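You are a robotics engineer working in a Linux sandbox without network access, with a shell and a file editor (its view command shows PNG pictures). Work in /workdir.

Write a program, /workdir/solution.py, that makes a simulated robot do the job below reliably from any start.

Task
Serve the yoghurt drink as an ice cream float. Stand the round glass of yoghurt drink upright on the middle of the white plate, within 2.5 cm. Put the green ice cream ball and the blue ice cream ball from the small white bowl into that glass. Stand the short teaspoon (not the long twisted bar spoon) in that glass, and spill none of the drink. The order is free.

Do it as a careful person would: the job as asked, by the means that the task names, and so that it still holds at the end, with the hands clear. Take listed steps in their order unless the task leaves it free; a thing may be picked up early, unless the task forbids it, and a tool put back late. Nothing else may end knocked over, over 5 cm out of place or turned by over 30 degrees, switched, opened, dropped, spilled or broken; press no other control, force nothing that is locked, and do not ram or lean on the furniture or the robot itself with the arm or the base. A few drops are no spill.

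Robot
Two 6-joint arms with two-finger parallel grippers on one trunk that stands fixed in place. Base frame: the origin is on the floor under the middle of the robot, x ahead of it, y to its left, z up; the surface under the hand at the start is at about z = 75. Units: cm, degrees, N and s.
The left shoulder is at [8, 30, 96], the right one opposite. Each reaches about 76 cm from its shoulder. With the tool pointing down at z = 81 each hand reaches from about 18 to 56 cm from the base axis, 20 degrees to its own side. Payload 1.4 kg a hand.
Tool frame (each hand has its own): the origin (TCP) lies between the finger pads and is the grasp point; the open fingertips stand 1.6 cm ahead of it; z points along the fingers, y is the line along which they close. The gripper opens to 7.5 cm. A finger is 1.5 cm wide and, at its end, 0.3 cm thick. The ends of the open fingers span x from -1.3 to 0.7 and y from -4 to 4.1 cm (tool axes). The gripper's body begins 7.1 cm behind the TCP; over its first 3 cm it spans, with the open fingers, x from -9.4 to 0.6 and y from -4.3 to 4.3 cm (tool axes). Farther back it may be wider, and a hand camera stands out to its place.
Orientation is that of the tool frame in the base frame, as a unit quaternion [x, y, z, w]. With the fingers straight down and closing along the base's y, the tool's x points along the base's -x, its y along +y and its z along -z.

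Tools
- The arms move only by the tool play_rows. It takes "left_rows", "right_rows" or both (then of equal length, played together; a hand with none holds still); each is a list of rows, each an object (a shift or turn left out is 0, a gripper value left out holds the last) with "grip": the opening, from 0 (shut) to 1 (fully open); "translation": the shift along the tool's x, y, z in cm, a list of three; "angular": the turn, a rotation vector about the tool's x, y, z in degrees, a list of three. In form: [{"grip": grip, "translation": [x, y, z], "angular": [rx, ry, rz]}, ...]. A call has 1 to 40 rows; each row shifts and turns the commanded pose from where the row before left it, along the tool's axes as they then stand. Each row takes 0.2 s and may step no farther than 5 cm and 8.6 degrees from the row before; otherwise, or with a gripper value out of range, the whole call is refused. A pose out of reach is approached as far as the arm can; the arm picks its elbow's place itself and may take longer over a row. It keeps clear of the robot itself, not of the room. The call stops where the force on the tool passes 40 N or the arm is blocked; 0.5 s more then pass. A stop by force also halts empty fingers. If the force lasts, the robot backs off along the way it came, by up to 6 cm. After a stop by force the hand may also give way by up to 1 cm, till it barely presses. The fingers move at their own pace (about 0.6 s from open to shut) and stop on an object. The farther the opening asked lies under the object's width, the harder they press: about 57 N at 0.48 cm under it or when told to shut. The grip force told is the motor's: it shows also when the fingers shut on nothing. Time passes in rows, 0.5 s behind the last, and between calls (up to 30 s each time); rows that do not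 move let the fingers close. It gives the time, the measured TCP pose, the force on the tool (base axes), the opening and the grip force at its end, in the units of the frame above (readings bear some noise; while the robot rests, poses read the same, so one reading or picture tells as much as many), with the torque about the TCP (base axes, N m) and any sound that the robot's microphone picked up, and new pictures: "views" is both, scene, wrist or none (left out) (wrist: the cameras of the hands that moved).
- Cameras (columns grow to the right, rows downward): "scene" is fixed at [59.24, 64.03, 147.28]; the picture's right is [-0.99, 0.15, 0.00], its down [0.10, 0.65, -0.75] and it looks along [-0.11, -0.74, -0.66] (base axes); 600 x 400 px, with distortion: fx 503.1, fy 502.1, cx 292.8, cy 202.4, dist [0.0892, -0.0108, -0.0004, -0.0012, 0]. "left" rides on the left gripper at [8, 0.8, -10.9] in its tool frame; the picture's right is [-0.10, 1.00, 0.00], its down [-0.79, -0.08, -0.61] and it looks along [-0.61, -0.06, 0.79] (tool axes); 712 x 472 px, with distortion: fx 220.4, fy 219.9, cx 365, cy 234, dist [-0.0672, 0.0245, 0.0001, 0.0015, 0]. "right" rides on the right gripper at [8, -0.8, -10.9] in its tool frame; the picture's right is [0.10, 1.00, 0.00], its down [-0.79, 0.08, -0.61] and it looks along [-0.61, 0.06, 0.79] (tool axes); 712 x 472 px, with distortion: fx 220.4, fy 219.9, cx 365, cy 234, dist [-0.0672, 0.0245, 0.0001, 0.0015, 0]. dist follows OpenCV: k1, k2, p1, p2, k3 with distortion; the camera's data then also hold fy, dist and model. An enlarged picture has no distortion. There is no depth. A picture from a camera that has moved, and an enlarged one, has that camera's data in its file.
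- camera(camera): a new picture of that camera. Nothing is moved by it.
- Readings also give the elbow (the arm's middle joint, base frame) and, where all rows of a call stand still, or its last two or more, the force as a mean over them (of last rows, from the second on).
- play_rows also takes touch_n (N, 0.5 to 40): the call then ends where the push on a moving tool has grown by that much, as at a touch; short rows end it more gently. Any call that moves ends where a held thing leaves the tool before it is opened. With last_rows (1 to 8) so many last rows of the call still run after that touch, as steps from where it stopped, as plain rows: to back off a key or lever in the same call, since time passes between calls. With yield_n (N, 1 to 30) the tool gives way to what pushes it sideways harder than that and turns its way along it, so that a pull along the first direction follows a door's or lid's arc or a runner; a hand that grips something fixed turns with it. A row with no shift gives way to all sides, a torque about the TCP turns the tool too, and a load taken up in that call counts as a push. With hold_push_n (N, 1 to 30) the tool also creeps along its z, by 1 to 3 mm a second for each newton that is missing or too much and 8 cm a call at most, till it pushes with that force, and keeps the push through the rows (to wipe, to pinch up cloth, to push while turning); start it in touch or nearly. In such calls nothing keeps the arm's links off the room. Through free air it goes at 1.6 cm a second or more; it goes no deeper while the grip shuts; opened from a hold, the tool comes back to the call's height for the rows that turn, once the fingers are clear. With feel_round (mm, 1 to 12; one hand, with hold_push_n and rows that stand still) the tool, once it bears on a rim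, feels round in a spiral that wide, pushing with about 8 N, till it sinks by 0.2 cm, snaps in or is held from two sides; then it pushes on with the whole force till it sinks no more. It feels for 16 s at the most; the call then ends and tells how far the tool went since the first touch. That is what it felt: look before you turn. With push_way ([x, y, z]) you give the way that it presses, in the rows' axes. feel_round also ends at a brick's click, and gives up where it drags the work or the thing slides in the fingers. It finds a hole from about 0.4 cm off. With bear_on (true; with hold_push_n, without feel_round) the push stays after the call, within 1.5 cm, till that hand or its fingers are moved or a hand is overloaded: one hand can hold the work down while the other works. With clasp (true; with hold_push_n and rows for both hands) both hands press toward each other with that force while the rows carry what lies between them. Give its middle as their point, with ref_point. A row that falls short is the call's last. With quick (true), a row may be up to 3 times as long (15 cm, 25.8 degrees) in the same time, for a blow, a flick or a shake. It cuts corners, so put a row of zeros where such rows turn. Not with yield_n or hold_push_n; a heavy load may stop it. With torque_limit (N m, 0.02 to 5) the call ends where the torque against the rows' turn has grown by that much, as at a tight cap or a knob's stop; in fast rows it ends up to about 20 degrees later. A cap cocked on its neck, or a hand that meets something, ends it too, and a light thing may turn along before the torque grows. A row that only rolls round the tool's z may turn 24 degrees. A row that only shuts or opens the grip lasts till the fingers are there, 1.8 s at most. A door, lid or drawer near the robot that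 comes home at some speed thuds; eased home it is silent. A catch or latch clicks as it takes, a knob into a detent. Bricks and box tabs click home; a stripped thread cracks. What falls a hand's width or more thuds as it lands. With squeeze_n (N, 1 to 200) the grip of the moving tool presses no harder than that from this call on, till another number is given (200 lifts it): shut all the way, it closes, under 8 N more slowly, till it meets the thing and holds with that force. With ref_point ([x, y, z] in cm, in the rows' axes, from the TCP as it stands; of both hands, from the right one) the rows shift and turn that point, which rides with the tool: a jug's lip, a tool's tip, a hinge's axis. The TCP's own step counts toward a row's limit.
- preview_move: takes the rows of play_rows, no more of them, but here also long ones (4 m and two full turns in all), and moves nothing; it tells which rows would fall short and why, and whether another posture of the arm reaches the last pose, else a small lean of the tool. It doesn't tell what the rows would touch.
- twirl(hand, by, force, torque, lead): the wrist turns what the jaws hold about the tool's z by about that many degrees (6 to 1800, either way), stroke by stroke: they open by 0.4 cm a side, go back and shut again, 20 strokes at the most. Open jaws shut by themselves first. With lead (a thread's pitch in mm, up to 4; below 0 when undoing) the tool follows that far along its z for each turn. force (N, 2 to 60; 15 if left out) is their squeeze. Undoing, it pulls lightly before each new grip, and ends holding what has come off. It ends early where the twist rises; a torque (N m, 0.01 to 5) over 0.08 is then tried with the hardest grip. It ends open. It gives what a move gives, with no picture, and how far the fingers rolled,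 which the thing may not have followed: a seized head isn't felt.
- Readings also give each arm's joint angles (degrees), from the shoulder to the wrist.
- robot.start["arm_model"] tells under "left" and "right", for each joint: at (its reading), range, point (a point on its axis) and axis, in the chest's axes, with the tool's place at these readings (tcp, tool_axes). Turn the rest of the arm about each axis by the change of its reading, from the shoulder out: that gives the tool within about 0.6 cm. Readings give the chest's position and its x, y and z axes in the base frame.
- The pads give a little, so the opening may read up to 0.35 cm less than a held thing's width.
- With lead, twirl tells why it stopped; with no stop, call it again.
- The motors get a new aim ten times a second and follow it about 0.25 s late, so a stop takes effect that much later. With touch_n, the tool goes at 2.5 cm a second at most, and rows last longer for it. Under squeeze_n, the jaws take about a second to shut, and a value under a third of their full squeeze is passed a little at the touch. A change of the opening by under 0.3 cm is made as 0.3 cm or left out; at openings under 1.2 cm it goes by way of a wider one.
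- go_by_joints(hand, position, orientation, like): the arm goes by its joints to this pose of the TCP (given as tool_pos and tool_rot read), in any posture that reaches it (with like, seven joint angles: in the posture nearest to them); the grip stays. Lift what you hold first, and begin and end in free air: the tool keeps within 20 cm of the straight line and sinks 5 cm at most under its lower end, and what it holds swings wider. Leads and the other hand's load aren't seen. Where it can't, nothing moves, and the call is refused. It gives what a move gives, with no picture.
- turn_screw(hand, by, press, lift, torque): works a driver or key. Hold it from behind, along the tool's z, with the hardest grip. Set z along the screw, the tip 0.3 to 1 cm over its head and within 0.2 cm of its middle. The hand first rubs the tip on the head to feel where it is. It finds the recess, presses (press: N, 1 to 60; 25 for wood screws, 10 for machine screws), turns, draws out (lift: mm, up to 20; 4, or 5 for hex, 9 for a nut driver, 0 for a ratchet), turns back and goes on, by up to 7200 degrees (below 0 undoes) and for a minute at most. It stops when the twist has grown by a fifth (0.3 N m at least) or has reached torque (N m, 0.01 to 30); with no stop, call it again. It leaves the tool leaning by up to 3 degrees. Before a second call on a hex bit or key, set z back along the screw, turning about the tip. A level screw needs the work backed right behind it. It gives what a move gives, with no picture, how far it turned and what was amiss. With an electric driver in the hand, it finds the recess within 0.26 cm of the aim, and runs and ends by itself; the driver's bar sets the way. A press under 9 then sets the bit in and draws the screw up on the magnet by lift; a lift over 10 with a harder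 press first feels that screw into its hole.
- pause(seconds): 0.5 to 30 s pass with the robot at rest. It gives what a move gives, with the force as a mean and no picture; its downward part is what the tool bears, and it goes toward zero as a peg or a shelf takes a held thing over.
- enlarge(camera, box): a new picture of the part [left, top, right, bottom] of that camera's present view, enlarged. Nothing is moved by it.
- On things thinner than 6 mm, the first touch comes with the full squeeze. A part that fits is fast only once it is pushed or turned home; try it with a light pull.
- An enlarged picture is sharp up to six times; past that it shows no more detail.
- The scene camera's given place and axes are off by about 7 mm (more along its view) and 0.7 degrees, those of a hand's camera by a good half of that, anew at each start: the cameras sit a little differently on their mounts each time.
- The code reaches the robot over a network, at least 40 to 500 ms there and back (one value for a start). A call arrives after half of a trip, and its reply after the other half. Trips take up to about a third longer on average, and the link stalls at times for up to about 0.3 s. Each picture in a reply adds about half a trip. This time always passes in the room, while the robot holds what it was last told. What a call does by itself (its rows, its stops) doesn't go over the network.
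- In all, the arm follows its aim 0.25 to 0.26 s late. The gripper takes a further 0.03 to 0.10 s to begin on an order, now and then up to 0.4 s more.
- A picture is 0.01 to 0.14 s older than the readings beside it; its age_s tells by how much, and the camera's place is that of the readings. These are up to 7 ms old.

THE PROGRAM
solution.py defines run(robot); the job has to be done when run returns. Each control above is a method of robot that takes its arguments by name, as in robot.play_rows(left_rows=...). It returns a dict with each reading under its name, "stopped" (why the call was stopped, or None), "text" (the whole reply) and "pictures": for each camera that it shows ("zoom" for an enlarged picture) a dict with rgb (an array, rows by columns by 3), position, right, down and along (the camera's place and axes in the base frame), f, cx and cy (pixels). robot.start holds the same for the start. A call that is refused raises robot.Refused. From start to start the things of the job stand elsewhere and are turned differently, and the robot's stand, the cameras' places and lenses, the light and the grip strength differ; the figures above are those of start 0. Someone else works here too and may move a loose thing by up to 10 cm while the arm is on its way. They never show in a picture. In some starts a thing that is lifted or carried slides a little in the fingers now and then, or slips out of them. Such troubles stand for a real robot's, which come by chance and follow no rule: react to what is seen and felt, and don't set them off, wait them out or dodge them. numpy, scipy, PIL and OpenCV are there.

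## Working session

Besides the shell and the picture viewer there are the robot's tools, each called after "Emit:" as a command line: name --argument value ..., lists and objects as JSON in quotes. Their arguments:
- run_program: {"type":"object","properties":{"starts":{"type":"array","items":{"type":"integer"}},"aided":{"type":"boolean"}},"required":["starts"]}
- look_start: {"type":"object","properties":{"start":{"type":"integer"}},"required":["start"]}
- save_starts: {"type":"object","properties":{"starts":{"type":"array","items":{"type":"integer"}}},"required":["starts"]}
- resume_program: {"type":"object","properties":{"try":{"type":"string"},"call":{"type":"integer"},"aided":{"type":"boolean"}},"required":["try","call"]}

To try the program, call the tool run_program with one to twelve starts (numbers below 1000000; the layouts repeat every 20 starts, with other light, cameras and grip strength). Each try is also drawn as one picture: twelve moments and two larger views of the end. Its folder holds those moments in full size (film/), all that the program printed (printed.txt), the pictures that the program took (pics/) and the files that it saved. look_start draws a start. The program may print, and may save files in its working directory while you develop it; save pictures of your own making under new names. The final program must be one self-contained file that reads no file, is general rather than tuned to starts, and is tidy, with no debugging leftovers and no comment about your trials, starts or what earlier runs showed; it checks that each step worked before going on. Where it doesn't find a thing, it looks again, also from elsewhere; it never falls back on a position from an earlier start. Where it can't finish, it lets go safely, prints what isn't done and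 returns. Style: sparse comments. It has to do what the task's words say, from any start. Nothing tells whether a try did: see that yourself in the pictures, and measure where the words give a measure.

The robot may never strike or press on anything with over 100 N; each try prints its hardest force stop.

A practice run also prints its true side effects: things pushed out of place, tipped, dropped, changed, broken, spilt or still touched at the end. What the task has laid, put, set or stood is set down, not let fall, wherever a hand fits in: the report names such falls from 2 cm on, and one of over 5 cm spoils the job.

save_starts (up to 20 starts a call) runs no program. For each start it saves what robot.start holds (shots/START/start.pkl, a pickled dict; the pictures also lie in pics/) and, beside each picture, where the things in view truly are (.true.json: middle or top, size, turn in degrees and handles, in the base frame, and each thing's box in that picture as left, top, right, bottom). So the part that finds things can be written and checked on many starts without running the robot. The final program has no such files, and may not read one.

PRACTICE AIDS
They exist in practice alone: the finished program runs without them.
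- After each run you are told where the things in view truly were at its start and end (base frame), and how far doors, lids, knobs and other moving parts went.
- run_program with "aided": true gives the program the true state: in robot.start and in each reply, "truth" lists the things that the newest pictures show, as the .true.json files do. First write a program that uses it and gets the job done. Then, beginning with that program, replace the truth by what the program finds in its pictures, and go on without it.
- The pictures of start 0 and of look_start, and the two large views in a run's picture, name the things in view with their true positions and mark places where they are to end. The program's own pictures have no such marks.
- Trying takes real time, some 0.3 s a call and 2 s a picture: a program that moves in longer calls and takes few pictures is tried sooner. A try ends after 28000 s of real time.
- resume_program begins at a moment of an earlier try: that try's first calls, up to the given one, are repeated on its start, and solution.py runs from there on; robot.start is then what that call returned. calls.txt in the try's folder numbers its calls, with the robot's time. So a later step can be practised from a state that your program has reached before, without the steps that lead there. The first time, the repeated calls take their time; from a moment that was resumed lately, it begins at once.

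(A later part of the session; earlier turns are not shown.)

```bash
cd /workdir && cat src/room.py src/see.py src/dev.py
```

```text
CLUTTER_H = 11.0
PROFILES = {
    'plate': np.array([[0, PLATE_FLOOR], [4.3, PLATE_FLOOR], [PLATE_R - 0.2, PLATE_H], [PLATE_R, PLATE_H]]),
    'bowl': np.array([[0, BOWL_FLOOR], [3.2, BOWL_FLOOR], [3.7, 1.3], [4.5, 2.3], [5.1, 3.5], [BOWL_R - 0.35, BOWL_H], [BOWL_R, BOWL_H]]),
    'glass': np.array([[0, DRINK_H], [2.9, DRINK_H], [2.95, 9.2], [3.3, 9.2], [4.1, 4.0]]),
    'ball': np.array([[0, BALL_R], [0.6, 1.05], [1.05, 0.6], [BALL_R, 0]])}


def box_points(x, y, z):
    return np.stack(np.meshgrid(x, y, z), -1).reshape(-1, 3)


def hand_points(width):
    """Points on the fingers, the gripper's body, the camera and the wrist, in the tool frame."""
    depth = np.array([0, 0.4, 0.8, 1.3, 1.8, 2.3, 2.9, 3.5, 4.2, 5, 6, 7.7])
    thick = np.interp(depth, [0, 2.7, 7.7], [0.25, 0.7, 2.6])
    fingers = [np.c_[0.65 - part * (1.25 + 0.85 * depth), side * (width / 2 + thick), 1.6 - depth] for part in (0, 0.5, 1) for side in (1, -1)]
    return np.vstack(fingers + [box_points(np.linspace(-9.4, 0.6, 5), np.linspace(-4.4, 4.4, 5), [-7.1, -10]),
                                box_points([-8, -1], [-3.5, 3.5], [-14, -19, -24, -28]),
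                                box_points([7, 8.7, 10.4], [-2.2, 0, 2.2], [-10.2, -13.4]), box_points([1, 4], [-1.5, 1.5], [-13, -16])])


def glass_points():
    return np.vstack([circle(z, r, 16)[:, :3] for z, r in ((0, 2.9), (0.8, 3.7), (3, 4.15), (6, 3.8), (9.3, 3.4))])


def spoon_points(centre, way):
    side = np.cross(UP, way)
    return np.vstack([centre + np.linspace(-7, 7, 12)[:, None] * way, centre + 4.8 * way + 1.45 * side, centre + 4.8 * way - 1.45 * side])


def distance_table(profile):
    r, z = np.meshgrid(np.arange(0, 25, 0.05), np.arange(-5, 25, 0.05), indexing='ij')
    inside = z < np.interp(r, *profile.T, right=-9)
    return 0.05 * (distance_transform_edt(~inside) - distance_transform_edt(inside))


class Room:
    """Where things were last seen, and how far points are from them."""

    def __init__(self):
        self.at = {}
        self.tables = {kind: distance_table(profile) for kind, profile in PROFILES.items()}
        self.clutter = None

    def ground(self, p):
        tops = [self.at[n][2] + np.interp(np.linalg.norm(flat(p - self.at[n])), *PROFILES[n].T, right=-9) for n in ('plate', 'bowl') if n in self.at]
        return max(tops + [TABLE])

    def gap(self, pts, name):
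        d, table = pts - self.at[name], self.tables[name if name in PROFILES else 'ball']
        i, j = np.hypot(d[..., 0], d[..., 1]) / 0.05, (d[..., 2] + 5) / 0.05
        return table[i.clip(0, table.shape[0] - 1).astype(int), j.clip(0, table.shape[1] - 1).astype(int)].min(-1)

    def clearance(self, pts, skip=()):
        """The least distance of each set of points from the robot's platform and the things."""
        gaps = [np.linalg.norm(pts - pts.clip(*PLATFORM), axis=-1).min(-1) - 0.5]
        gaps += [self.gap(pts, name) for name in self.at if name not in skip]
        if self.clutter is not None and 'clutter' not in skip:
            plan, distance = self.clutter
            i, j = (((pts[..., k] - a[0]) / plan.cell).clip(0, len(a) - 1).astype(int) for k, a in enumerate((plan.x, plan.y)))
            gaps.append(np.maximum(distance[i, j], pts[..., 2] - TABLE - CLUTTER_H).min(-1))
        return np.min(gaps, axis=0)

    def map_clutter(self, look, centre, way):
        """Takes whatever is neither bare counter nor known round the spoon for a tall thing."""
        plan = Plan.around(look, centre, 20, 0.25)
        img, seen = plan.layer(TABLE)
        busy = (plan.plain(img) < 0.4) & seen & (plan.x[:, None] > PLATFORM[1, 0] + 3)
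        for spot in spoon_points(centre, way):
            busy &= plan.distance(spot) > 2.0
        for name, radius, height in (('plate', PLATE_R, PLATE_H), ('bowl', BOWL_R, BOWL_H), ('glass', 4, 9.2)):
            for z in np.linspace(0, height, 4) if name in self.at else ():
                spot, scale = look.on_plane(look.project(self.at[name] + z * UP), TABLE), (look.p[2] - TABLE) / max(look.p[2] - TABLE - z, 3)
                busy &= plan.distance(spot) > radius * scale + 2.5
        busy = cv2.morphologyEx(busy.astype(np.uint8), cv2.MORPH_CLOSE, np.ones((5, 5), np.uint8))
        busy = cv2.morphologyEx(busy, cv2.MORPH_OPEN, cv2.getStructuringElement(cv2.MORPH_ELLIPSE, (19, 19)), borderValue=0)
        self.clutter = (plan, distance_transform_edt(busy == 0) * plan.cell) if busy.any() else None


ANY, DARK, YELLOW = (0.0, 0.0, 0.0), (1.0, 0.0, 0.0), (0.0, -1.5, 0.0)
FINGER_EDGE = np.array([[.65, 1.85, -4], [.65, .68, -1.1], [.65, .22, 1.5], [.65, .13, 1.6], [.65, 0, 1.6], [-.6, 0, 1.6], [-1.7, 0, .4]])
FINGER_HULL = np.array([[.65, 0, 1.6], [.65, .25, 1.6], [-.6, 0, 1.6], [.65, 2.7, -6.1], [-7, 0, -6.1], [-7, 2.7, -6.1], [.65, 0, -7.1]])
BODY_HULL = np.array([[x, y, z] for x in (0.7, -9.4) for y in (-4.6, 4.6) for z in (-6.6, -10)] + [[-3, y, -15] for y in (-4, 4)])


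def circle(z, r, count, sign=ANY):
    a = 2 * np.pi * (np.arange(count) + 0.5) / count
    out = np.c_[np.cos(a), np.sin(a), 0 * a]
    return np.hstack([out * r + z * UP, np.cross(UP, out), out, np.tile(sign, (count, 1)), np.ones((count, 1))])


def contour(eye, z, inset, sign):
    """Where the line of sight grazes the glass."""
    r = np.interp(z, GLASS_Z, GLASS_R) - inset
    slope = (np.interp(z + 0.2, GLASS_Z, GLASS_R) - np.interp(z - 0.2, GLASS_Z, GLASS_R)) / 0.4
    c = (r + slope * (eye[2] - z)) / np.hypot(*eye[:2])
    rows = []
    for side in (1, -1):
        a = np.arctan2(eye[1], eye[0]) + side * np.arccos(c.clip(-1, 1))
        pts, normal = np.c_[r * np.cos(a), r * np.sin(a), z], np.c_[np.cos(a), np.sin(a), -slope]
        rows.append(np.c_[pts, unit(np.cross(normal, pts - eye)), unit(normal), np.tile(sign, (len(z), 1)), np.abs(c) < 0.98])
    return np.vstack(rows)


# An outline's rows hold: place, tangent, outward direction, the step expected there, and whether it shows.
def glass_outline(eye):
    level = circle(DRINK_H, DRINK_R, 72)
    level[level[:, 6:8] @ eye[:2] < DRINK_R, 9:12] = YELLOW
    return np.vstack([level, circle(RIM_H, RIM_R - 0.15, 32), circle(RIM_H, RIM_R + 0.15, 40),
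                      contour(eye, 0.55 + 2.5 * np.linspace(0, 1, 24) ** 1.5, 0.08, YELLOW),
                      contour(eye, np.linspace(3.6, 8.6, 16), 0.03, ANY)])


def plate_outline(eye):
    return np.vstack([circle(PLATE_H, PLATE_R, 200), circle(PLATE_H - 0.6, PLATE_R - 0.9, 60)])


def bowl_outline(eye):
    return np.vstack([circle(BOWL_H, BOWL_R, 100), circle(BOWL_H, BOWL_R - 0.3, 100), circle(BOWL_FLOOR, 3.3, 40)])


def ball_outline(colour):
    def outline(eye):
        rows = circle(0, BALL_R - 0.07, 60, (0, -1, -1.5) if colour == 'green' else (0, 1.5, 0))
        facing = Rot.align_vectors([unit(eye)], [UP])[0].as_matrix()
        rows[:, :9] = (rows[:, :9].reshape(-1, 3, 3) @ facing.T).reshape(-1, 9)
        return rows
    return outline


class Look(View):
    """A hand camera's picture, with the tool's pose and the part of it that the hand leaves open."""

    def __init__(self, pic, mount, width):
        super().__init__(pic)
        self.tool = self.R @ mount['R'].T
        self.tcp, self.width = self.p - self.tool @ mount['p'], width
        self.remount(mount['error'])
        self.blurs = {}
        cover = np.zeros(self.rgb.shape[:2], np.uint8)
        for hull in ((FINGER_HULL + [0, width / 2, 0]), (FINGER_HULL + [0, width / 2, 0]) * [1, -1, 1], BODY_HULL):
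            cv2.fillConvexPoly(cover, cv2.convexHull(self.project(self.tcp + hull @ self.tool.T).astype(np.int32)), 1)
        self.open = cv2.dilate(cover, np.ones((7, 7), np.uint8)) == 0

    def smoothed(self, sigma):
        if sigma not in self.blurs:
            self.blurs[sigma] = blur(linear(self.rgb), sigma)
        return self.blurs[sigma]

    def hiding(self, pts):
        look = copy.copy(self)
        cover = cv2.fillConvexPoly(np.zeros(self.open.shape, np.uint8), cv2.convexHull(self.project(pts).clip(-2000, 2000).astype(np.int32)), 1)
        look.open = self.open & (cover == 0)
        return look

    def remount(self, error):
        self.p, self.R = self.p + self.tool @ error[:3], self.R @ rotvec([0, 0, error[3]])
        return self

    def tilted(self, tilt):
        look, turn = copy.copy(self), rotvec([*tilt, 0])
        look.p, look.R, look.tool = self.tcp + turn @ (self.p - self.tcp), turn @ self.R, turn @ self.tool
        return look

    def mount_error(self):
        """How the camera sits off its mount, from where the fingers show."""
        steps = [np.linspace(a, b, max(2, int(np.linalg.norm(b - a) / 0.12)), endpoint=False) for a, b in zip(FINGER_EDGE, FINGER_EDGE[1:])]
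        edge = np.vstack(steps) + [0, self.width / 2, 0]
        mid, along = (edge[1:] + edge[:-1]) / 2, unit(edge[1:] - edge[:-1])
        pts, tangent = (np.vstack([a, a * [1, -1, 1]]) @ self.tool.T for a in (mid, along))
        side = np.repeat([1, -1], len(mid))[:, None]

        def outline(x):
            look = copy.copy(self).remount(x)
            px = look.project(self.tcp + pts)
            t = unit(look.project(self.tcp + pts + 0.02 * tangent) - px)
            return px, np.c_[-t[:, 1], t[:, 0]] * side, np.tile(DARK, (len(px), 1)), np.ones(len(px), bool)
        return fit_outline(self, outline, np.zeros(4), np.zeros(4), np.array([.4, .4, .5, .01]), (14, 10, 6, 4, 3), floor=0.028)

    def seeds(self, shape, mean, spread, count):
        """The likeliest of many random poses, by the edges near their outlines."""
        x = mean + spread * np.random.default_rng(0).normal(size=(count, 5))
        rows = shape(self.tilted(mean[3:]).p - mean[:3])
        rows = rows[rows[:, 12] > 0][::3]
        turn = rotvec(np.c_[x[:, 3:], np.zeros(count)])
        pts = self.tcp + (x[:, None, :3] + rows[:, :3] - self.tcp) @ turn
        px, seen = self.project(pts), self.sees(pts, 3)
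        t = unit(self.project(pts + 0.02 * rows[:, 3:6]) - px + 1e-9)
        normal = np.stack([t[..., 1], -t[..., 0]], -1)
        normal *= np.sign(((self.project(pts + 0.02 * rows[:, 6:9]) - px) * normal).sum(-1))[..., None]
        gy, gx = np.gradient(self.smoothed(1.0)[..., 0])
        norm = 1 / (blur(gx * gx + gy * gy, 3.0) + 0.006 ** 2)
        lines = blur(np.dstack([(gx * gx - gy * gy) * norm, 2 * gx * gy * norm]), 2.5)
        down, across = (sample(g, px) for g in np.gradient(self.smoothed(3.0), axis=(0, 1)))
        nx, ny = normal[..., 0], normal[..., 1]
        c, s = np.moveaxis(sample(lines, px), -1, 0)
        step = ((across * nx[..., None] + down * ny[..., None]) * rows[:, 9:12]).sum(-1)
        hit = np.where(rows[:, 9:12].any(axis=1), np.tanh(step / 0.018), c * (nx * nx - ny * ny) + s * 2 * nx * ny)
        score = (hit * seen).sum(1) / (seen.sum(1) + 0.25 * len(rows)) - 0.004 * (((x - mean) / spread) ** 2).sum(1)
        return x[np.argsort(-score)[:5]]

    def measure(self, shape, foot, reach, tilt=(0, 0), height=0.8, lean=4.0):
        """Fits a round thing near foot, and the hand's unread tilt with it. Gives foot, tilt and the fit's score."""
        mean = np.r_[foot, tilt]
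        spread = np.array([reach, reach, height, np.radians(lean), np.radians(lean)])

        def outline(x):
            look = self.tilted(x[3:])
            rows = shape(look.p - x[:3])
            pts = rows[:, :3] + x[:3]
            return *trace(look, pts, rows[:, 3:6], rows[:, 6:9]), rows[:, 9:12], look.sees(pts, 4) & (rows[:, 12] > 0)
        fits = [fit_outline(self, outline, x, mean, spread, (12, 8, 5, 3, 2.5)) for x in self.seeds(shape, mean, spread, int(3000 + 700 * reach ** 2))]
        x, score = max(((x, score - 0.01 * max((((x - mean) / spread) ** 2).sum() - 6, 0)) for x, score in fits), key=lambda fit: fit[1])
        self.debug = outline(x), fits  #D
        return x[:3], x[3:], score

    def afloat(self, colour, foot):
        """How clearly a ball shows on the drink."""
        plan = Plan.around(self, foot, 14, 0.1)
        return float(plan.disc(plan.tint(colour, foot[2] + DRINK_H + 0.4), 0.7)[plan.distance(foot) < 2.9].max())

    def handle(self, foot):
        """How clearly a thin rod rises out of the glass."""
        rng, z = np.random.default_rng(0), np.linspace(6.0, 13.0, 29)
        a, r = rng.uniform(0, 2 * np.pi, (2, 6000)), np.sqrt(rng.uniform(size=(2, 6000))) * [[2.6], [3.1]]
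        low, high = np.stack([r * np.cos(a), r * np.sin(a), 0 * r + [[DRINK_H], [RIM_H]]], -1) + foot
        pts = low[:, None] + (high - low)[:, None] * ((z - DRINK_H) / (RIM_H - DRINK_H))[:, None]
        px, seen, img = self.project(pts), self.sees(pts, 6), self.smoothed(0.8)
        t = unit(px[:, -1] - px[:, 0])
        normal, middle = np.c_[t[:, 1], -t[:, 0]][:, None], sample(img, px)
        left, right = (middle - sample(img, px + side * normal) for side in (4.5, -4.5))
        ridge = np.tanh(np.sqrt((left * right).sum(-1).clip(0)) / 0.07) * seen
        share = [ridge[:, part].sum(1) / np.maximum(seen[:, part].sum(1), 0.7 * part.sum()) for part in (z < RIM_H, z > RIM_H + 0.5)]
        return float((np.minimum(share[0] + 0.2, share[1]) * (np.linalg.norm(px[:, -1] - px[:, 0], axis=1) > 25)).max())


import time, pickle
np.set_printoptions(precision=2, suppress=True, linewidth=200)
TRUTH, SPY, FITS = {}, [], []
NAMES = {'plate': 'side plate', 'bowl': 'small bowl', 'glass': 'round glass', 'spoon': 'teaspoon', 'green': 'green ice cream ball', 'blue': 'blue ice cream ball'}
MOVES = open('moves.txt', 'w')


class Spy:
    def __init__(self, robot):
        self.robot, self.start, self.Refused, self.n, self.t, self.spent = robot, robot.start, robot.Refused, 0, 0, {}
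        self.t0 = time.time()
        self.note(robot.start)
        SPY.append(self)

    def note(self, r):
        for t in r.get('truth', []):
            TRUTH[t['name']] = t
        self.t = r.get('time', self.t)
        return r

    def __getattr__(self, name):
        def call(**kw):
            t0 = time.time()
            r = self.note(getattr(self.robot, name)(**kw))
            self.n += 1
            a = self.spent.setdefault(name, [0, 0]); a[0] += 1; a[1] += time.time() - t0
            return r
        return call

    def done(self):
        log('spent', {k: (v[0], round(v[1])) for k, v in self.spent.items()}, round(time.time() - self.t0))


def log(*a):
    line = f'[{SPY[0].n} {SPY[0].t:.0f}s] ' + ' '.join(str(x) for x in a)
    MOVES.write(line + '\n'); MOVES.flush()
    if a[0] in ('spent',):
        print(line)


def rel(name, p):
    t = TRUTH.get(NAMES[name])
    if not t:
        return ''
    c = np.array(t['centre'], float)
    if name not in ('green', 'blue'):
        c[2] = t['foot_top_z'][0]
    return 'd=' + str(np.array(p) - c[:len(p)])


def log_truth(name):
    t = TRUTH.get(NAMES[name])
    if t:
        log('   TRUE', name, t['centre'], 'yaw', t['yaw'], 'tilt', t['tilt'], t['foot_top_z'])


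def log_move(arm, r, p, R, n):
    extra = [l[:160] for l in r['text'].split('\n') if not l.startswith(('time', 'left_', 'right_', 'chest')) and 'allow a turn' not in l]
    MOVES.write(f"    . {SPY[0].n} {arm.side[0]} n={n} p={arm.p} lag={arm.p - p} {np.degrees(logrot(arm.R @ R.T)).round(1)} F={r[arm.side + '_wrist_force']} w={arm.width} {r[arm.side + '_finger_force']} {r['stopped'] or ''} {extra or ''}\n")


def keep(look, **kw):
    FITS.append(dict(n=SPY[0].n, tcp=look.tcp, tool=look.tool, p=look.p, R=look.R, width=look.width, open=np.packbits(look.open), truth={k: TRUTH.get(v) for k, v in NAMES.items()}, **kw))
    pickle.dump(FITS, open('fits.pkl', 'wb'))


def log_fit(look, name, foot, tilt, score, value=None):
    log('fit', name, foot, 'tilt', np.degrees(tilt).round(1), 'score', round(score, 2), '' if value is None else round(value, 2), rel(name, foot), 'tcp', look.tcp)
    keep(look, name=name, foot=foot, tilt=tilt, score=score, px=look.debug[0][0][look.debug[0][3]])


def log_spoon(look, c, h, score):
    t = TRUTH.get('teaspoon')
    log('fit spoon', c, round(h), 'score', round(score, 2), rel('spoon', c), round((h - t['yaw'] + 180) % 360 - 180) if t else '', 'tcp', look.tcp)
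    keep(look, name='spoon', foot=c, tilt=(0, 0), heading=h, score=score, px=look.project(spoon_points(c + 0.7 * UP, rotvec(np.radians(h) * UP)[:, 0])))
```

```bash
cd /workdir && cat src/find.py src/fit.py
```

```text
TABLE = 75.0
PLATFORM = np.array([[-30, -43, 0], [16, 43, 84]])
PLATE_R, PLATE_H, PLATE_FLOOR = 8.42, 1.9, 0.6
BOWL_R, BOWL_H, BOWL_FLOOR = 5.8, 4.6, 0.5
BALL_R = 1.2
GLASS_Z = np.array([0, 0.3, 0.8, 1.5, 2.2, 3, 4, 5, 6, 7, 8, 8.8])
GLASS_R = np.array([2.66, 3.22, 3.6, 3.88, 3.99, 4.03, 4.0, 3.88, 3.68, 3.45, 3.22, 3.08])
RIM_R, RIM_H, DRINK_R, DRINK_H = 3.1, 9.05, 3.8, 3.2
SPOON_L = 14.0


def channels(rgb):
    """Log brightness, yellowness and greenness."""
    r, g, b = np.log(rgb.astype(np.float32) + 12).transpose(2, 0, 1)
    return np.dstack([(r + g + b) / 3, (r + g) / 2 - b, g - (r + b) / 2])


def blur(img, sigma):
    return cv2.GaussianBlur(img, (0, 0), sigma)


def correlate(img, kernel):
    return cv2.filter2D(img.astype(np.float32), -1, kernel.astype(np.float32), borderType=cv2.BORDER_CONSTANT)


class Plan:
    """A picture resampled onto level planes; rows run along x, columns along y."""

    def __init__(self, view, xs=(12, 90), ys=(-55, 60), cell=0.2):
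        self.view, self.cell = view, cell
        self.x, self.y = np.arange(*xs, cell), np.arange(*ys, cell)
        self.source = channels(view.rgb)
        centre = np.array([self.x.mean(), self.y.mean(), TABLE])
        per_cell = view.K[0, 0] * cell / np.linalg.norm(centre - view.p)
        if per_cell > 1.5:
            self.source = blur(self.source, 0.4 * per_cell)

    @classmethod
    def around(cls, view, centre, reach, cell):
        return cls(view, (centre[0] - reach, centre[0] + reach), (centre[1] - reach, centre[1] + reach), cell)

    def distance(self, centre):
        return np.hypot(self.x[:, None] - centre[0], self.y - centre[1])

    def layer(self, z):
        pts = np.stack(np.broadcast_arrays(self.x[:, None], self.y[None], z), -1)
        px = self.view.project(pts).astype(np.float32)
        img = cv2.remap(self.source, px[..., 0], px[..., 1], cv2.INTER_LINEAR, borderMode=cv2.BORDER_REPLICATE)
        eye = self.view.p
        overhead = pts + (eye - pts) * np.clip((PLATFORM[1, 2] - z) / (eye[2] - z), 0, 1)
        hidden = (np.minimum(pts[..., 0] + 1, overhead[..., 0]) < PLATFORM[1, 0]) & (np.abs(pts[..., 1]) < PLATFORM[1, 1])
        return img, self.view.sees(pts, 2) & ~hidden

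    def offsets(self, reach):
        a = np.arange(-np.ceil(reach / self.cell), np.ceil(reach / self.cell) + 1) * self.cell
        return np.meshgrid(a, a, indexing='ij')

    def ring(self, z, radius, floor=0.012):
        """How well the edges round each place follow a level circle: 1 at most."""
        img, seen = self.layer(z)
        g = blur(img[..., 0], 0.8)
        gx, gy = cv2.Sobel(g, -1, 0, 1) / 8, cv2.Sobel(g, -1, 1, 0) / 8
        norm = seen / (blur(gx * gx + gy * gy, 1.0) + floor ** 2)
        dx, dy = self.offsets(radius + 1)
        k = np.exp(-0.5 * ((np.hypot(dx, dy) - radius) / (0.8 * self.cell)) ** 2)
        k, a = k / k.sum(), 2 * np.arctan2(dy, dx)
        return correlate((gx * gx - gy * gy) * norm, k * np.cos(a)) + correlate(2 * gx * gy * norm, k * np.sin(a))

    def disc(self, img, outer, inner=-1.0):
        r = np.hypot(*self.offsets(outer))
        k = (r <= outer) & (r > inner)
        return correlate(img, k / k.sum())

    def peaks(self, score, count=3, apart=4.0):
        score, out = score.copy(), []
        for _ in range(count):
            i, j = np.unravel_index(score.argmax(), score.shape)
            out.append((float(score[i, j]), np.array([self.x[i], self.y[j]])))
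            score[self.distance(out[-1][1]) < apart] = -np.inf
        return out

    def table_colour(self):
        img, seen = self.layer(TABLE)
        return np.median(img[seen] if seen.any() else self.source.reshape(-1, 3), axis=0)

    def plate(self):
        return self.ring(TABLE + PLATE_H, PLATE_R)

    def bowl(self):
        img, _ = self.layer(TABLE + BOWL_H)
        return self.ring(TABLE + BOWL_H, BOWL_R - 0.1) * np.minimum(self.disc(self.plain(img), BOWL_R - 0.8) / 0.3, 1)

    def glass(self, foot=TABLE):
        ref = self.table_colour()
        img, seen = self.layer(foot + DRINK_H)
        d = img - ref
        drink = np.clip(np.maximum(d[..., 1] / 0.2, (img[..., 0] - 5.35) / 0.1), 0, 1) * (d[..., 0] > -0.3) * (d[..., 1] < 0.6) * seen
        fill = self.disc(drink, DRINK_R - 0.5)
        return fill * (self.ring(foot + RIM_H, RIM_R) + self.ring(foot + DRINK_H, DRINK_R)).clip(0)

    def plain(self, img):
        """How much each place looks like bare counter or white china."""
        d = img - self.table_colour()
        gx, gy = np.gradient(blur(img[..., 0], 0.2 / self.cell), self.cell)
        odd = (d[..., 0] / 0.7) ** 4 + (d[..., 1] / 0.16) ** 2 + (d[..., 2] / 0.08) ** 2 + (gx * gx + gy * gy) / 0.35 ** 2
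        return np.exp(-odd)

    def tint(self, colour, z):
        img, seen = self.layer(z)
        d = img - self.table_colour()
        cold, warm = d[..., 2] - d[..., 1] / 2, d[..., 1] + 2 * d[..., 2] / 3
        tint = np.minimum(cold / 0.06, warm / 0.2) if colour == 'green' else np.minimum(cold / 0.15, -d[..., 1] / 0.15)
        return tint.clip(0, 1) * seen

    def ball(self, colour, z):
        img, tint = self.layer(z)[0], self.tint(colour, z)
        spot = self.disc(tint, BALL_R - 0.2) - 1.5 * self.disc(tint, BALL_R + 1.6, BALL_R + 0.7)
        return spot * np.minimum(self.disc(self.plain(img), BALL_R + 3, BALL_R + 0.7) / 0.5, 1)

    def spoon(self, z=TABLE, headings=range(0, 360, 6)):
        """Score and heading (handle to bowl) of a teaspoon with its middle at each place."""
        img, seen = self.layer(z + 0.7)
        level = (img[..., 0] * 40).astype(np.uint8)
        ground = cv2.medianBlur(level, 2 * int(3.5 / self.cell) + 1) / 40
        tint = np.linalg.norm(img[..., 1:] - self.table_colour()[1:], axis=-1)
        mark, plain = np.tanh((np.hypot(img[..., 0] - ground, tint) / 0.2) ** 2) * seen, np.where(seen, self.plain(img), 0.75)
        for score, centre in self.peaks(self.plate(), 1):
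            if score > 0.6:
                mark *= np.where(np.abs(self.distance(centre) - PLATE_R) < 1.0, 0.5, 1)
        dx, dy = self.offsets(SPOON_L / 2 + 3)
        best, heading = np.full(seen.shape, -1.0), np.zeros(seen.shape)

        def mean(img, part):
            return correlate(img, part / part.sum())
        for h in headings:
            c, s = np.cos(np.radians(h)), np.sin(np.radians(h))
            u, v = dx * c + dy * s, dy * c - dx * s
            oval, off, handle = np.hypot((u - 4.8) / 2.15, v / 1.45), np.abs(v), (u > -6.6) & (u < 1.8)
            neck, grip = mean(mark, handle & (u > -2) & (off < 0.22)), mean(mark, handle & (u < -2) & (off < 0.3))
            flank = np.maximum(*(mean(mark, handle & (side * v > 0.8) & (side * v < 1.6)) for side in (1, -1)))
            beyond = np.maximum(*(mean(mark, (side * u > 7.7) & (side * u < 10) & (off < 0.4)) for side in (1, -1)))
            cup = mean(mark, oval < 0.9) - mean(mark, (oval > 1.3) & (oval < 1.8))
            score = cup.clip(0) ** 0.4 * ((neck - flank).clip(0) * (grip - flank).clip(0) * (grip - 0.7 * beyond).clip(0)) ** 0.2
            score *= np.minimum(mean(plain, (np.abs(u) < 9.5) & (off < 3.5) & (oval > 1.5) & ((off > 1.3) | (u < -8))) / 0.75, 1)
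            heading[score > best], best = h, np.maximum(best, score)
        return best, heading


def linear(rgb):
    """Brightness, yellowness and greenness as parts of the picture's usual brightness."""
    r, g, b = rgb.astype(np.float32).transpose(2, 0, 1) / max(np.percentile(rgb[::4, ::4], 75), 60)
    return np.dstack([(r + g + b) / 3, (r + g) / 2 - b, g - (r + b) / 2]).astype(np.float32)


def sample(img, px):
    px = px.astype(np.float32)
    return np.vstack([cv2.remap(img, px[i:i + 30000], None, cv2.INTER_LINEAR, borderMode=cv2.BORDER_REPLICATE) for i in range(0, len(px), 30000)])


def snap(sharp, soft, px, normal, sign, reach, floor):
    """The strongest step across each outline point that is no soft shadow: its place and its weight (0 to 1).

    sign holds the expected change of each channel along the normal; all zeros takes any step."""
    steps = np.linspace(-reach, reach, 2 * int(np.ceil(2 * reach)) + 1)
    along = np.stack([-normal[:, 1], normal[:, 0]], -1)
    line = px[:, None] + normal[:, None] * steps[None, :, None]

    def rise(img, shifts):
        slope = np.gradient(sum(sample(img, line + k * along[:, None]) for k in shifts) / len(shifts), steps, axis=1)
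        return np.where(sign.any(axis=1)[:, None], np.einsum('nsc,nc->ns', slope, sign), np.linalg.norm(slope, axis=2)).clip(0)
    gain = (rise(sharp, (-3, -1.5, 0, 1.5, 3)) - rise(soft, (0,))).clip(0) * (1 - 0.4 * (steps / reach) ** 2)
    k = gain[:, 1:-1].argmax(1) + 1
    lo, top, hi = (gain[np.arange(len(px)), k + i] for i in (-1, 0, 1))
    shift = steps[k] + (steps[1] - steps[0]) * np.clip(0.5 * (lo - hi) / np.minimum(lo - 2 * top + hi, -1e-9), -1, 1)
    return px + normal * shift[:, None], top ** 2 / (top ** 2 + floor ** 2) * (top >= np.maximum(lo, hi))


def fit_outline(view, outline, x0, mean, spread, reaches, floor=0.007, near=1.0):
    """Moves the parameters till outline(x) -> (pixels, normals, signs, visible) lies on the picture's edges.

    Gives the parameters and the share of the visible outline that found its edge."""
    x = np.array(x0, float)
    for reach in reaches:
        sigma = max(0.8, reach / 6)
        px, normal, sign, seen = outline(x)
        if seen.sum() < 12:
            return x, 0.0
        edge, weight = snap(view.smoothed(sigma), view.smoothed(2 * sigma + 2.5), px, normal, sign, reach, floor / np.sqrt(sigma))
        weight, scale = weight * seen, max(near * 0.7, reach / 4)
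        for _ in range(4):
            miss = ((outline(x)[0] - edge) * normal).sum(1)
            J = np.array([((outline(x + d)[0] - edge) * normal).sum(1) - miss for d in np.diag(spread * 0.01)]).T / 0.01
            w = weight / (1 + (miss / scale) ** 2) ** 2 / scale ** 2 * 0.15
            x = x - spread * np.linalg.solve(J.T @ (J * w[:, None]) + np.eye(len(x)), J.T @ (w * miss) + (x - mean) / spread)
    miss = ((outline(x)[0] - edge) * normal).sum(1)
    return x, float((weight * np.exp(-0.5 * (miss / near) ** 2)).sum() / seen.sum())


def trace(view, pts, tangent, outward):
    """Pixels of outline points and their normals, on the side that outward points to."""
    px = view.project(pts)
    t = unit(view.project(pts + 0.02 * tangent) - px + 1e-9)
    normal = np.stack([t[:, 1], -t[:, 0]], -1)
    side = ((view.project(pts + 0.02 * outward) - px) * normal).sum(1)
    return px, normal * np.where(side < 0, -1, 1)[:, None]
```

```bash
cd /workdir && sed -n 305,362p src/job.py; cat tools/util.py; cat tools/show.py; nproc; ls runs | tail -40
```

```text
        if 'plate' not in self.room.at:
            self.find('plate')
        glass = self.grasp_glass()
        self.deliver(glass.arm, lambda: self.carry_glass(glass, True), lambda: self.carry_glass(glass, False))
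        if 'glass' not in self.room.at:
            self.room.at['glass'] = self.last_seen.get('glass', glass.origin)
            glass.arm.release(OPEN)

    def face_glass(self, arm, reach, leeway):
        """Measures the glass from a hand that brings something."""
        foot = self.room.at['glass']
        look = self.measure(arm.look(), 'glass', (reach, 5.0))
        if not look:
            arm.rise(24 if arm.held == 'spoon' else 15)
            self.find('glass')
        if not look or apart(self.room.at['glass'], foot) > leeway:
            raise Trouble('the glass has moved')
        return look

    # The balls

    def spot_ball(self, look, colour, near, reach, height=0.1):
        """Measures a ball near a place; height tells how well its level is known."""
        self.room.at.pop(colour, None)
        plan = Plan.around(look, near, reach + 5, 0.1 if reach < 8 else 0.15)
        score = plan.ball(colour, near[2]) * (plan.distance(near) < reach)
        if 'glass' in self.room.at:
            score *= plan.distance(look.on_plane(look.project(self.room.at['glass'] + DRINK_H * UP), near[2])) > DRINK_R
        value, xy = plan.peaks(score, 1)[0]
        centre, _, score = look.measure(ball_outline(colour), np.r_[xy, near[2]], 0.2 + height, height=height, lean=0.01)
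        log_fit(look, colour, centre, (0, 0), score, value)  #D
        if value > 0.15 and score > 0.4:
            self.room.at[colour] = centre
        return colour in self.room.at

    def spot_balls_in_bowl(self, look):
        for colour in BALLS:
            self.spot_ball(look, colour, self.room.at['bowl'] + (BOWL_FLOOR + BALL_R) * UP, 4.0)

    def find_ball(self, colour):
        """Tells whether it lies in the bowl."""
        def elsewhere(places):
            for place, look in self.looks(places):
                if self.spot_ball(look, colour, flat(place) + (TABLE + BALL_R + 0.8) * UP, 16, height=0.8):
                    self.last_seen[colour] = flat(self.room.at[colour]) + TABLE * UP
                    return apart(self.room.at[colour], self.room.at.get('bowl', 0)) > BOWL_R
            return False
        if colour in self.last_seen and elsewhere([self.last_seen.pop(colour)]):
            return False
        for steepest in (12, 27):
            self.spot_balls_in_bowl(self.find('bowl', steepest))
            if colour in self.room.at:
                return True
        if elsewhere(itertools.chain([self.room.at[name] for name in ('glass', 'bowl') if name in self.room.at], self.guesses(colour))):
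            return False
        raise Trouble(f'{TITLES[colour]} was not found')

    def ball_grasp(self, colour):
import sys,json,pickle,glob,os
sys.path.insert(0,'/workdir/src')
import numpy as np,cv2
from PIL import Image
from base import *
np.set_printoptions(precision=2,suppress=True,linewidth=180)
def loadpic(f):
    f=f[:-4] if f.endswith('.png') else f
    d=json.load(open(f+'.json')); d['rgb']=np.array(Image.open(f+'.png').convert('RGB')); return d
def load(f): return View(loadpic(f))
def draw(im,px,col=(255,0,0),s=1,closed=False):
    px=(np.asarray(px)+0.5)*s-0.5
    cv2.polylines(im,[np.round(px*16).astype(np.int32).reshape(-1,1,2)],closed,col,1,cv2.LINE_AA,4)
def dots(im,px,col=(255,0,0),s=1,r=1):
    for p in np.asarray(px).reshape(-1,2):
        p=(p+0.5)*s-0.5
        if np.all(np.abs(p)<1e5): cv2.circle(im,(int(round(p[0])),int(round(p[1]))),r,col,-1)
def big(im,s): return cv2.resize(im,None,fx=s,fy=s,interpolation=cv2.INTER_CUBIC)
def save(im,f='/tmp/a.png'): Image.fromarray(im).save(f)
def circ(c,r,n=90):
    a=np.linspace(0,2*np.pi,n); return np.c_[c[0]+r*np.cos(a),c[1]+r*np.sin(a),np.full(n,c[2])]
def mods(*names):
    G=globals()
    for n in names: exec(compile(open(f'/workdir/src/{n}.py').read(),f'/workdir/src/{n}.py','exec'),G)
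    sys._getframe(1).f_globals.update({k:v for k,v in G.items() if not k.startswith('__')})
def truth(s):
    T={}
    for c in ('scene','left','right'):
        for t in json.load(open(f'/workdir/shots/{s}/pics/000_{c}.true.json'))['things']: T.setdefault(t['name'],t)
    return T
def pics_of(run):
    d=glob.glob(f'/workdir/runs/{run}')[0]
    ns=[int(l.split()[0].rstrip(':.')) for l in open(d+'/calls.txt') if l[:1].strip().isdigit() or l.strip()[:1].isdigit() if 'camera' in l]
    fs=sorted(f for f in glob.glob(d+'/pics/*.png') if not os.path.basename(f).startswith('000'))
    return dict(zip(ns,fs))
def look_of(run,n):
    run=run.replace('_','_start') if 'start' not in run else run
    F=[f for f in pickle.load(open(f'/workdir/runs/{run}/fits.pkl','rb')) if f['n']==n]; f=F[0]
    L=Look.__new__(Look); View.__init__(L,loadpic(pics_of(run)[n]))
    L.p,L.R,L.tool,L.tcp,L.width=f['p'],f['R'],f['tool'],f['tcp'],f['width']
    L.blurs={}
    L.open=np.unpackbits(f['open'])[:472*712].reshape(472,712).astype(bool)
    return L,F
# show.py cols scale run:n,n,n ...   (draws fit outlines)
import sys; sys.path.insert(0,'/workdir/tools')
from util import *
cols,sc=int(sys.argv[1]),float(sys.argv[2]); ims=[]
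for a in sys.argv[3:]:
    run,ns=a.split(':'); run=run.replace('_','_start'); P=pics_of(run)
    try: F=pickle.load(open(f'/workdir/runs/{run}/fits.pkl','rb'))
    except Exception: F=[]
    for n in ns.split(','):
        raw=n.endswith('r'); n=int(n.rstrip('r'))
        im=np.array(Image.open(P[n]).convert('RGB')); im=cv2.resize(im,None,fx=sc,fy=sc,interpolation=cv2.INTER_AREA if sc<1 else cv2.INTER_CUBIC)
        for f in F:
            if f['n']==n and not raw: dots(im,f['px'][::2 if len(f['px'])>40 else 1],(255,0,0) if f['score']>0.45 else (0,0,255),s=sc,r=1)
        c=np.zeros((int(472*sc),int(712*sc),3),np.uint8); h,w=min(im.shape[0],c.shape[0]),min(im.shape[1],c.shape[1]); c[:h,:w]=im[:h,:w]
        cv2.putText(c,f'{run[:3]}/{run[9:]} #{n}',(4,14),0,0.45,(255,255,0),1); ims.append(c)
while len(ims)%cols: ims.append(ims[0]*0)
save(np.vstack([np.hstack(ims[i:i+cols]) for i in range(0,len(ims),cols)]))
2
002_start2
003_start2
004_start3
005_start2
006_start18
007_start18
010_start17
010_start3
010_start4
011_start0
011_start1
011_start11
011_start15
011_start16
011_start19
011_start2
011_start3
011_start4
011_start6
011_start7
011_start9
012_start11
```

View /workdir/start0/pics/000_scene.png

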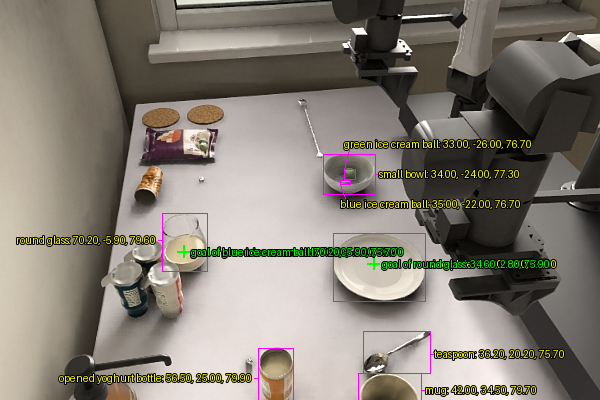

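```bash
cd /workdir && ls runs/011_start0; cat runs/011_start0/printed.txt; grep -v '^    \.' runs/011_start0/moves.txt | cut -c1-190 | head -90
```

```text
calls.txt
film
film.png
fits.pkl
moves.txt
pics
printed.txt
solution.py
[153 271s] spent {'play_rows': (112, 1121), 'camera': (41, 123)} 1287
[4 9s] survey plate 0.87 [34.2  4. ] d=[-0.4  1.2]
[4 9s] survey bowl 0.65 [ 33.8 -22. ] d=[-0.2  2. ]
[4 9s] survey glass 1.24 [70.  -4.2] d=[-0.2  1.7]
[7 15s] fit plate [34.92  2.6  75.04] tilt [-1.8 -0.6] score 0.75  d=[ 0.32 -0.2   0.04] tcp [31.83  6.33 92.08]
[12 29s] fit glass [70.2  -6.44 74.35] tilt [ 0.2 -3.3] score 0.73  d=[-0.   -0.54 -0.65] tcp [61.06 -9.07 92.1 ]
[16 34s] fit glass [70.23 -6.48 74.04] tilt [-0.5 -2.3] score 0.67  d=[ 0.03 -0.58 -0.96] tcp [65.06 -8.37 85.65]
[18 36s] fit glass [70.42 -6.42 74.08] tilt [-0.  -2.9] score 0.7  d=[ 0.22 -0.52 -0.92] tcp [67.63 -7.51 84.07]
[20 39s] fit glass [70.53 -6.42 74.13] tilt [-0.2 -3. ] score 0.65  d=[ 0.33 -0.52 -0.87] tcp [70.33 -6.53 82.04]
[22 42s] fit glass [70.54 -6.46 74.15] tilt [-0.3 -3. ] score 0.71  d=[ 0.34 -0.56 -0.85] tcp [70.34 -6.48 82.06]
[23 42s] fit glass [70.56 -6.45 74.14] tilt [-0.3 -3.1] score 0.67  d=[ 0.36 -0.55 -0.86] tcp [70.34 -6.48 82.06]
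[23 42s] held [6.78 0.11 4.1 ] [-0.87 -0.02 -0.49]
[29 54s] fit glass [62.09 -4.45 79.08] tilt [ 0.1 -3.3] score 0.6  d=[ 0.39 -0.05 -0.72] tcp [61.56 -4.79 87.08]
[29 54s] held [6.72 0.17 4.38] [-0.88 -0.01 -0.48]
[31 57s] fit glass [52.95 -2.35 78.72] tilt [ 0.2 -3.2] score 0.71  d=[ 0.15 -0.35 -0.78] tcp [52.63 -2.53 86.66]
[31 57s] held [6.76 0.08 4.16] [-0.87 -0.01 -0.48]
[33 60s] fit glass [44.01  0.14 78.59] tilt [ 1.  -3.2] score 0.67  d=[ 0.31 -0.46 -0.71] tcp [43.61 -0.17 86.54]
[33 60s] held [6.79 0.1  4.17] [-0.88 -0.02 -0.47]
[35 63s] fit glass [35.03  2.5  78.52] tilt [ 1.  -3.2] score 0.65  d=[ 0.33 -0.6  -0.68] tcp [34.62  2.19 86.45]
[35 63s] held [6.79 0.17 4.12] [-0.89 -0.03 -0.46]
[35 63s] fit plate [34.92  2.46 74.08] tilt [ 0.7 -2.3] score 0.7  d=[ 0.32 -0.34 -0.92] tcp [34.62  2.19 86.45]
[48 80s] set down True [0.32 0.3  0.8 ]
[53 88s] fit glass [34.57  1.28 75.63] tilt [ 0.5 -3.1] score 0.69  d=[ 0.07 -1.32  0.03] tcp [31.6  -1.35 91.14]
[53 88s] afloat [0.0, 0.0] handle 0.77 ['glass']
[53 88s] fit plate [34.87  1.64 74.59] tilt [ 0.  -0.1] score 0.74  d=[ 0.27 -1.16 -0.41] tcp [31.6  -1.35 91.14]
[53 88s] off the middle [-0.3  -0.36  1.05]
[55 92s] fit bowl [ 33.38 -23.93  74.9 ] tilt [ 1.3 -2.1] score 0.54  d=[-0.62  0.07 -0.1 ] tcp [ 31.58 -24.01  89.4 ]
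[55 92s] fit green [ 32.49 -25.92  76.61] tilt [0. 0.] score 0.84 0.7 d=[-0.51  0.08 -0.09] tcp [ 31.58 -24.01  89.4 ]
[55 92s] fit blue [ 34.34 -21.99  76.62] tilt [0. 0.] score 0.88 0.84 d=[-0.66  0.01 -0.08] tcp [ 31.58 -24.01  89.4 ]
[55 92s] ball grasp right 0.13 z [ 0.17  0.03 -0.98] x [-0.51 -0.85 -0.11]
[57 96s] fit bowl [ 33.63 -24.31  74.43] tilt [ 0.  -1.5] score 0.65  d=[-0.37 -0.31 -0.57] tcp [ 32.34 -26.14  87.64]
[57 96s] fit green [ 32.54 -26.26  76.14] tilt [0. 0.] score 0.83 0.71 d=[-0.46 -0.26 -0.56] tcp [ 32.34 -26.14  87.64]
[57 96s] fit blue [ 34.41 -22.35  76.13] tilt [0. 0.] score 0.85 0.78 d=[-0.59 -0.35 -0.57] tcp [ 32.34 -26.14  87.64]
[59 99s] fit bowl [ 33.84 -24.51  74.58] tilt [ 0.2 -2.7] score 0.68  d=[-0.16 -0.51 -0.42] tcp [ 32.33 -26.28  80.28]
[59 99s] fit green [ 32.68 -26.53  76.29] tilt [0. 0.] score 0.44 0.68 d=[-0.32 -0.53 -0.41] tcp [ 32.33 -26.28  80.28]
[59 99s] fit blue [ 34.66 -22.52  76.3 ] tilt [0. 0.] score 0.65 0.63 d=[-0.34 -0.52 -0.4 ] tcp [ 32.33 -26.28  80.28]
[65 113s] fit glass [34.6   1.72 75.53] tilt [ 0.8 -3. ] score 0.6  d=[ 0.1  -0.88 -0.07] tcp [34.51  0.89 90.78]
[65 113s]    TRUE green [34.8, 2.2, 89.9] yaw -100.0 tilt 13 [88.5, 91.3]
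[68 117s] fit glass [34.57  1.69 75.53] tilt [ 0.8 -2.9] score 0.56  d=[ 0.07 -0.91 -0.07] tcp [34.38  1.5  87.47]
[68 117s] fit glass [34.53  1.62 75.5 ] tilt [ 0.4 -2.7] score 0.58  d=[ 0.03 -0.98 -0.1 ] tcp [34.38  1.5  87.47]
[68 117s]    TRUE green [34.7, 2.8, 86.6] yaw -100.0 tilt 13 [85.2, 88.0]
[70 121s] fit glass [34.41  1.67 75.41] tilt [ 0.4 -2.5] score 0.68  d=[-0.09 -0.93 -0.19] tcp [34.05  1.41 83.74]
[70 121s]    TRUE green [34.4, 2.7, 82.9] yaw -100.0 tilt 13 [81.4, 84.3]
[74 127s] fit glass [34.44  1.44 75.61] tilt [ 0.4 -2.9] score 0.7  d=[-0.06 -1.16  0.01] tcp [31.16 -2.15 91.26]
[74 127s] afloat [0.87, 0.0] handle 0.81 ['glass', 'green']
[74 127s] fit plate [34.71  1.75 74.55] tilt [-0.  -0.2] score 0.76  d=[ 0.11 -1.05 -0.45] tcp [31.16 -2.15 91.26]
[74 127s] off the middle [-0.27 -0.31  1.05]
[76 131s] fit bowl [ 33.78 -23.91  75.18] tilt [ 1.4 -5.2] score 0.6  d=[-0.22  0.09  0.18] tcp [ 30.68 -25.13  89.28]
[76 131s] fit green [ 33.77 -27.91  76.88] tilt [0. 0.] score 0.02 0.05 d=[ -0.73 -30.61  -1.62] tcp [ 30.68 -25.13  89.28]
[76 131s] fit blue [ 34.94 -21.93  76.91] tilt [0. 0.] score 0.87 0.84 d=[-0.06  0.07  0.21] tcp [ 30.68 -25.13  89.28]
[76 131s] ball grasp right 0.22 z [ 0.19  0.28 -0.94] x [-0.38 -0.86 -0.34]
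[78 135s] fit bowl [ 33.39 -24.23  74.41] tilt [-0.7 -0.7] score 0.62  d=[-0.61 -0.23 -0.59] tcp [ 34.49 -22.6   87.69]
[78 135s] fit green [ 36.16 -26.92  76.11] tilt [0. 0.] score 0.01 0.06 d=[  1.66 -29.62  -2.39] tcp [ 34.49 -22.6   87.69]
[78 135s] fit blue [ 34.18 -22.26  76.12] tilt [0. 0.] score 0.7 0.72 d=[-0.82 -0.26 -0.58] tcp [ 34.49 -22.6   87.69]
[81 140s] fit bowl [ 33.45 -24.07  74.43] tilt [ 1.9 -2.5] score 0.45  d=[-0.55 -0.07 -0.57] tcp [ 33.62 -22.79  79.9 ]
[81 140s] fit bowl [ 33.77 -24.28  74.47] tilt [ 0.6 -3.1] score 0.56  d=[-0.23 -0.28 -0.53] tcp [ 33.62 -22.79  79.9 ]
[81 140s] fit green [ 33.13 -24.65  76.17] tilt [0. 0.] score 0.04 0.03 d=[ -1.37 -27.35  -2.33] tcp [ 33.62 -22.79  79.9 ]
[81 140s] fit blue [ 34.65 -22.26  76.16] tilt [0. 0.] score 0.67 0.74 d=[-0.35 -0.26 -0.54] tcp [ 33.62 -22.79  79.9 ]
[87 154s] fit glass [34.08  1.22 75.64] tilt [-1.2 -0.8] score 0.63  d=[-0.42 -1.38  0.04] tcp [34.3   1.07 90.82]
[87 154s]    TRUE blue [34.4, 2.2, 90.2] yaw -108.0 tilt 4 [88.9, 91.5]
[90 158s] fit glass [34.45  1.53 75.66] tilt [ 0.2 -2.6] score 0.67  d=[-0.05 -1.07  0.06] tcp [33.69  0.92 87.34]
[90 158s]    TRUE blue [33.8, 2.1, 86.7] yaw -108.0 tilt 4 [85.5, 88.0]
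[92 160s] fit glass [34.49  1.63 75.7 ] tilt [ 1.  -2.8] score 0.68  d=[-0.01 -0.97  0.1 ] tcp [34.13  1.4  83.99]
[92 160s]    TRUE blue [34.3, 2.5, 83.3] yaw -108.0 tilt 4 [82.1, 84.6]
[96 167s] fit glass [34.45  1.42 75.65] tilt [ 0.3 -2.6] score 0.7  d=[-0.05 -1.18  0.05] tcp [31.19 -2.17 91.42]
[96 167s] afloat [0.94, 0.79] handle 0.77 ['blue', 'glass', 'green']
[96 167s] fit plate [34.69  1.77 74.49] tilt [ 0.  -0.1] score 0.77  d=[ 0.09 -1.03 -0.51] tcp [31.19 -2.17 91.42]
[96 167s] off the middle [-0.23 -0.35  1.16]
[99 175s] guess spoon 0.66 [35.8 21.6] d=[-0.4  1.4]
[102 185s] fit spoon [35.64 20.83 75.  ] 24 score 0.79 d=[-0.56  0.63  0.  ] 0 tcp [33.32 21.26 91.65]
[102 185s] spoon plan left z [ 0.31  0.34 -0.89] slant 25
[104 195s] fit spoon [37.27 21.08 75.  ] 24 score 0.63 d=[1.07 0.88 0.  ] 0 tcp [32.51 19.04 86.79]
[106 198s] fit spoon [36.89 20.83 75.  ] 25 score 0.74 d=[0.69 0.63 0.  ] 1 tcp [33.84 18.96 80.22]
[111 204s] spoon touch True [-0.09  0.21  0.57]
[117 218s] fit glass [34.61  2.9  75.95] tilt [-0.2  0.2] score 0.58  d=[0.11 0.3  0.35] tcp [30.89  5.67 97.54]
[117 218s]    TRUE spoon [30.8, 5.5, 94.5] yaw 132.0 tilt 75 [87.6, 101.5]
[120 222s] fit glass [34.64  3.05 75.9 ] tilt [0.8 1. ] score 0.68  d=[0.14 0.45 0.3 ] tcp [34.04  3.94 98.09]
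[120 222s]    TRUE spoon [33.8, 3.7, 95.0] yaw 134.0 tilt 75 [88.1, 102.0]
[122 224s]    TRUE spoon [36.5, 1.3, 94.7] yaw 134.0 tilt 75 [87.7, 101.6]
[131 234s] fit glass [34.61  2.94 75.94] tilt [1.3 1.2] score 0.65  d=[0.11 0.34 0.34] tcp [36.81  1.3  92.73]
[131 234s]    TRUE spoon [36.7, 1.1, 89.7] yaw 133.0 tilt 76 [82.8, 96.7]
[145 253s] spoon in True [-0.07  0.09 -0.89]
[146 253s] fit glass [35.35  2.46 75.87] tilt [-1.5 -2.5] score 0.51  d=[ 0.45 -0.04  0.47] tcp [36.72  1.45 85.42]
[146 253s] fit glass [35.36  2.46 75.87] tilt [-1.3 -2.5] score 0.51  d=[ 0.46 -0.04  0.47] tcp [36.72  1.45 85.42]
[146 253s]    TRUE spoon [36.5, 1.4, 82.8] yaw 132.0 tilt 71 [75.9, 89.6]
[151 264s] fit glass [34.51  2.98 75.86] tilt [-0.4  1.2] score 0.67  d=[-0.09  0.28  0.26] tcp [31.78  5.99 93.61]
[151 264s] afloat [0.95, 0.63] handle 1.0 ['blue', 'glass', 'green', 'spoon']
[151 264s] fit plate [34.76  2.7  74.83] tilt [-0.7 -0.7] score 0.74  d=[ 0.16 -0.1  -0.17] tcp [31.78  5.99 93.61]
[151 264s] off the middle [-0.26  0.28  1.03]
[153 271s] spent {'play_rows': (112, 1121), 'camera': (41, 123)} 1287
```

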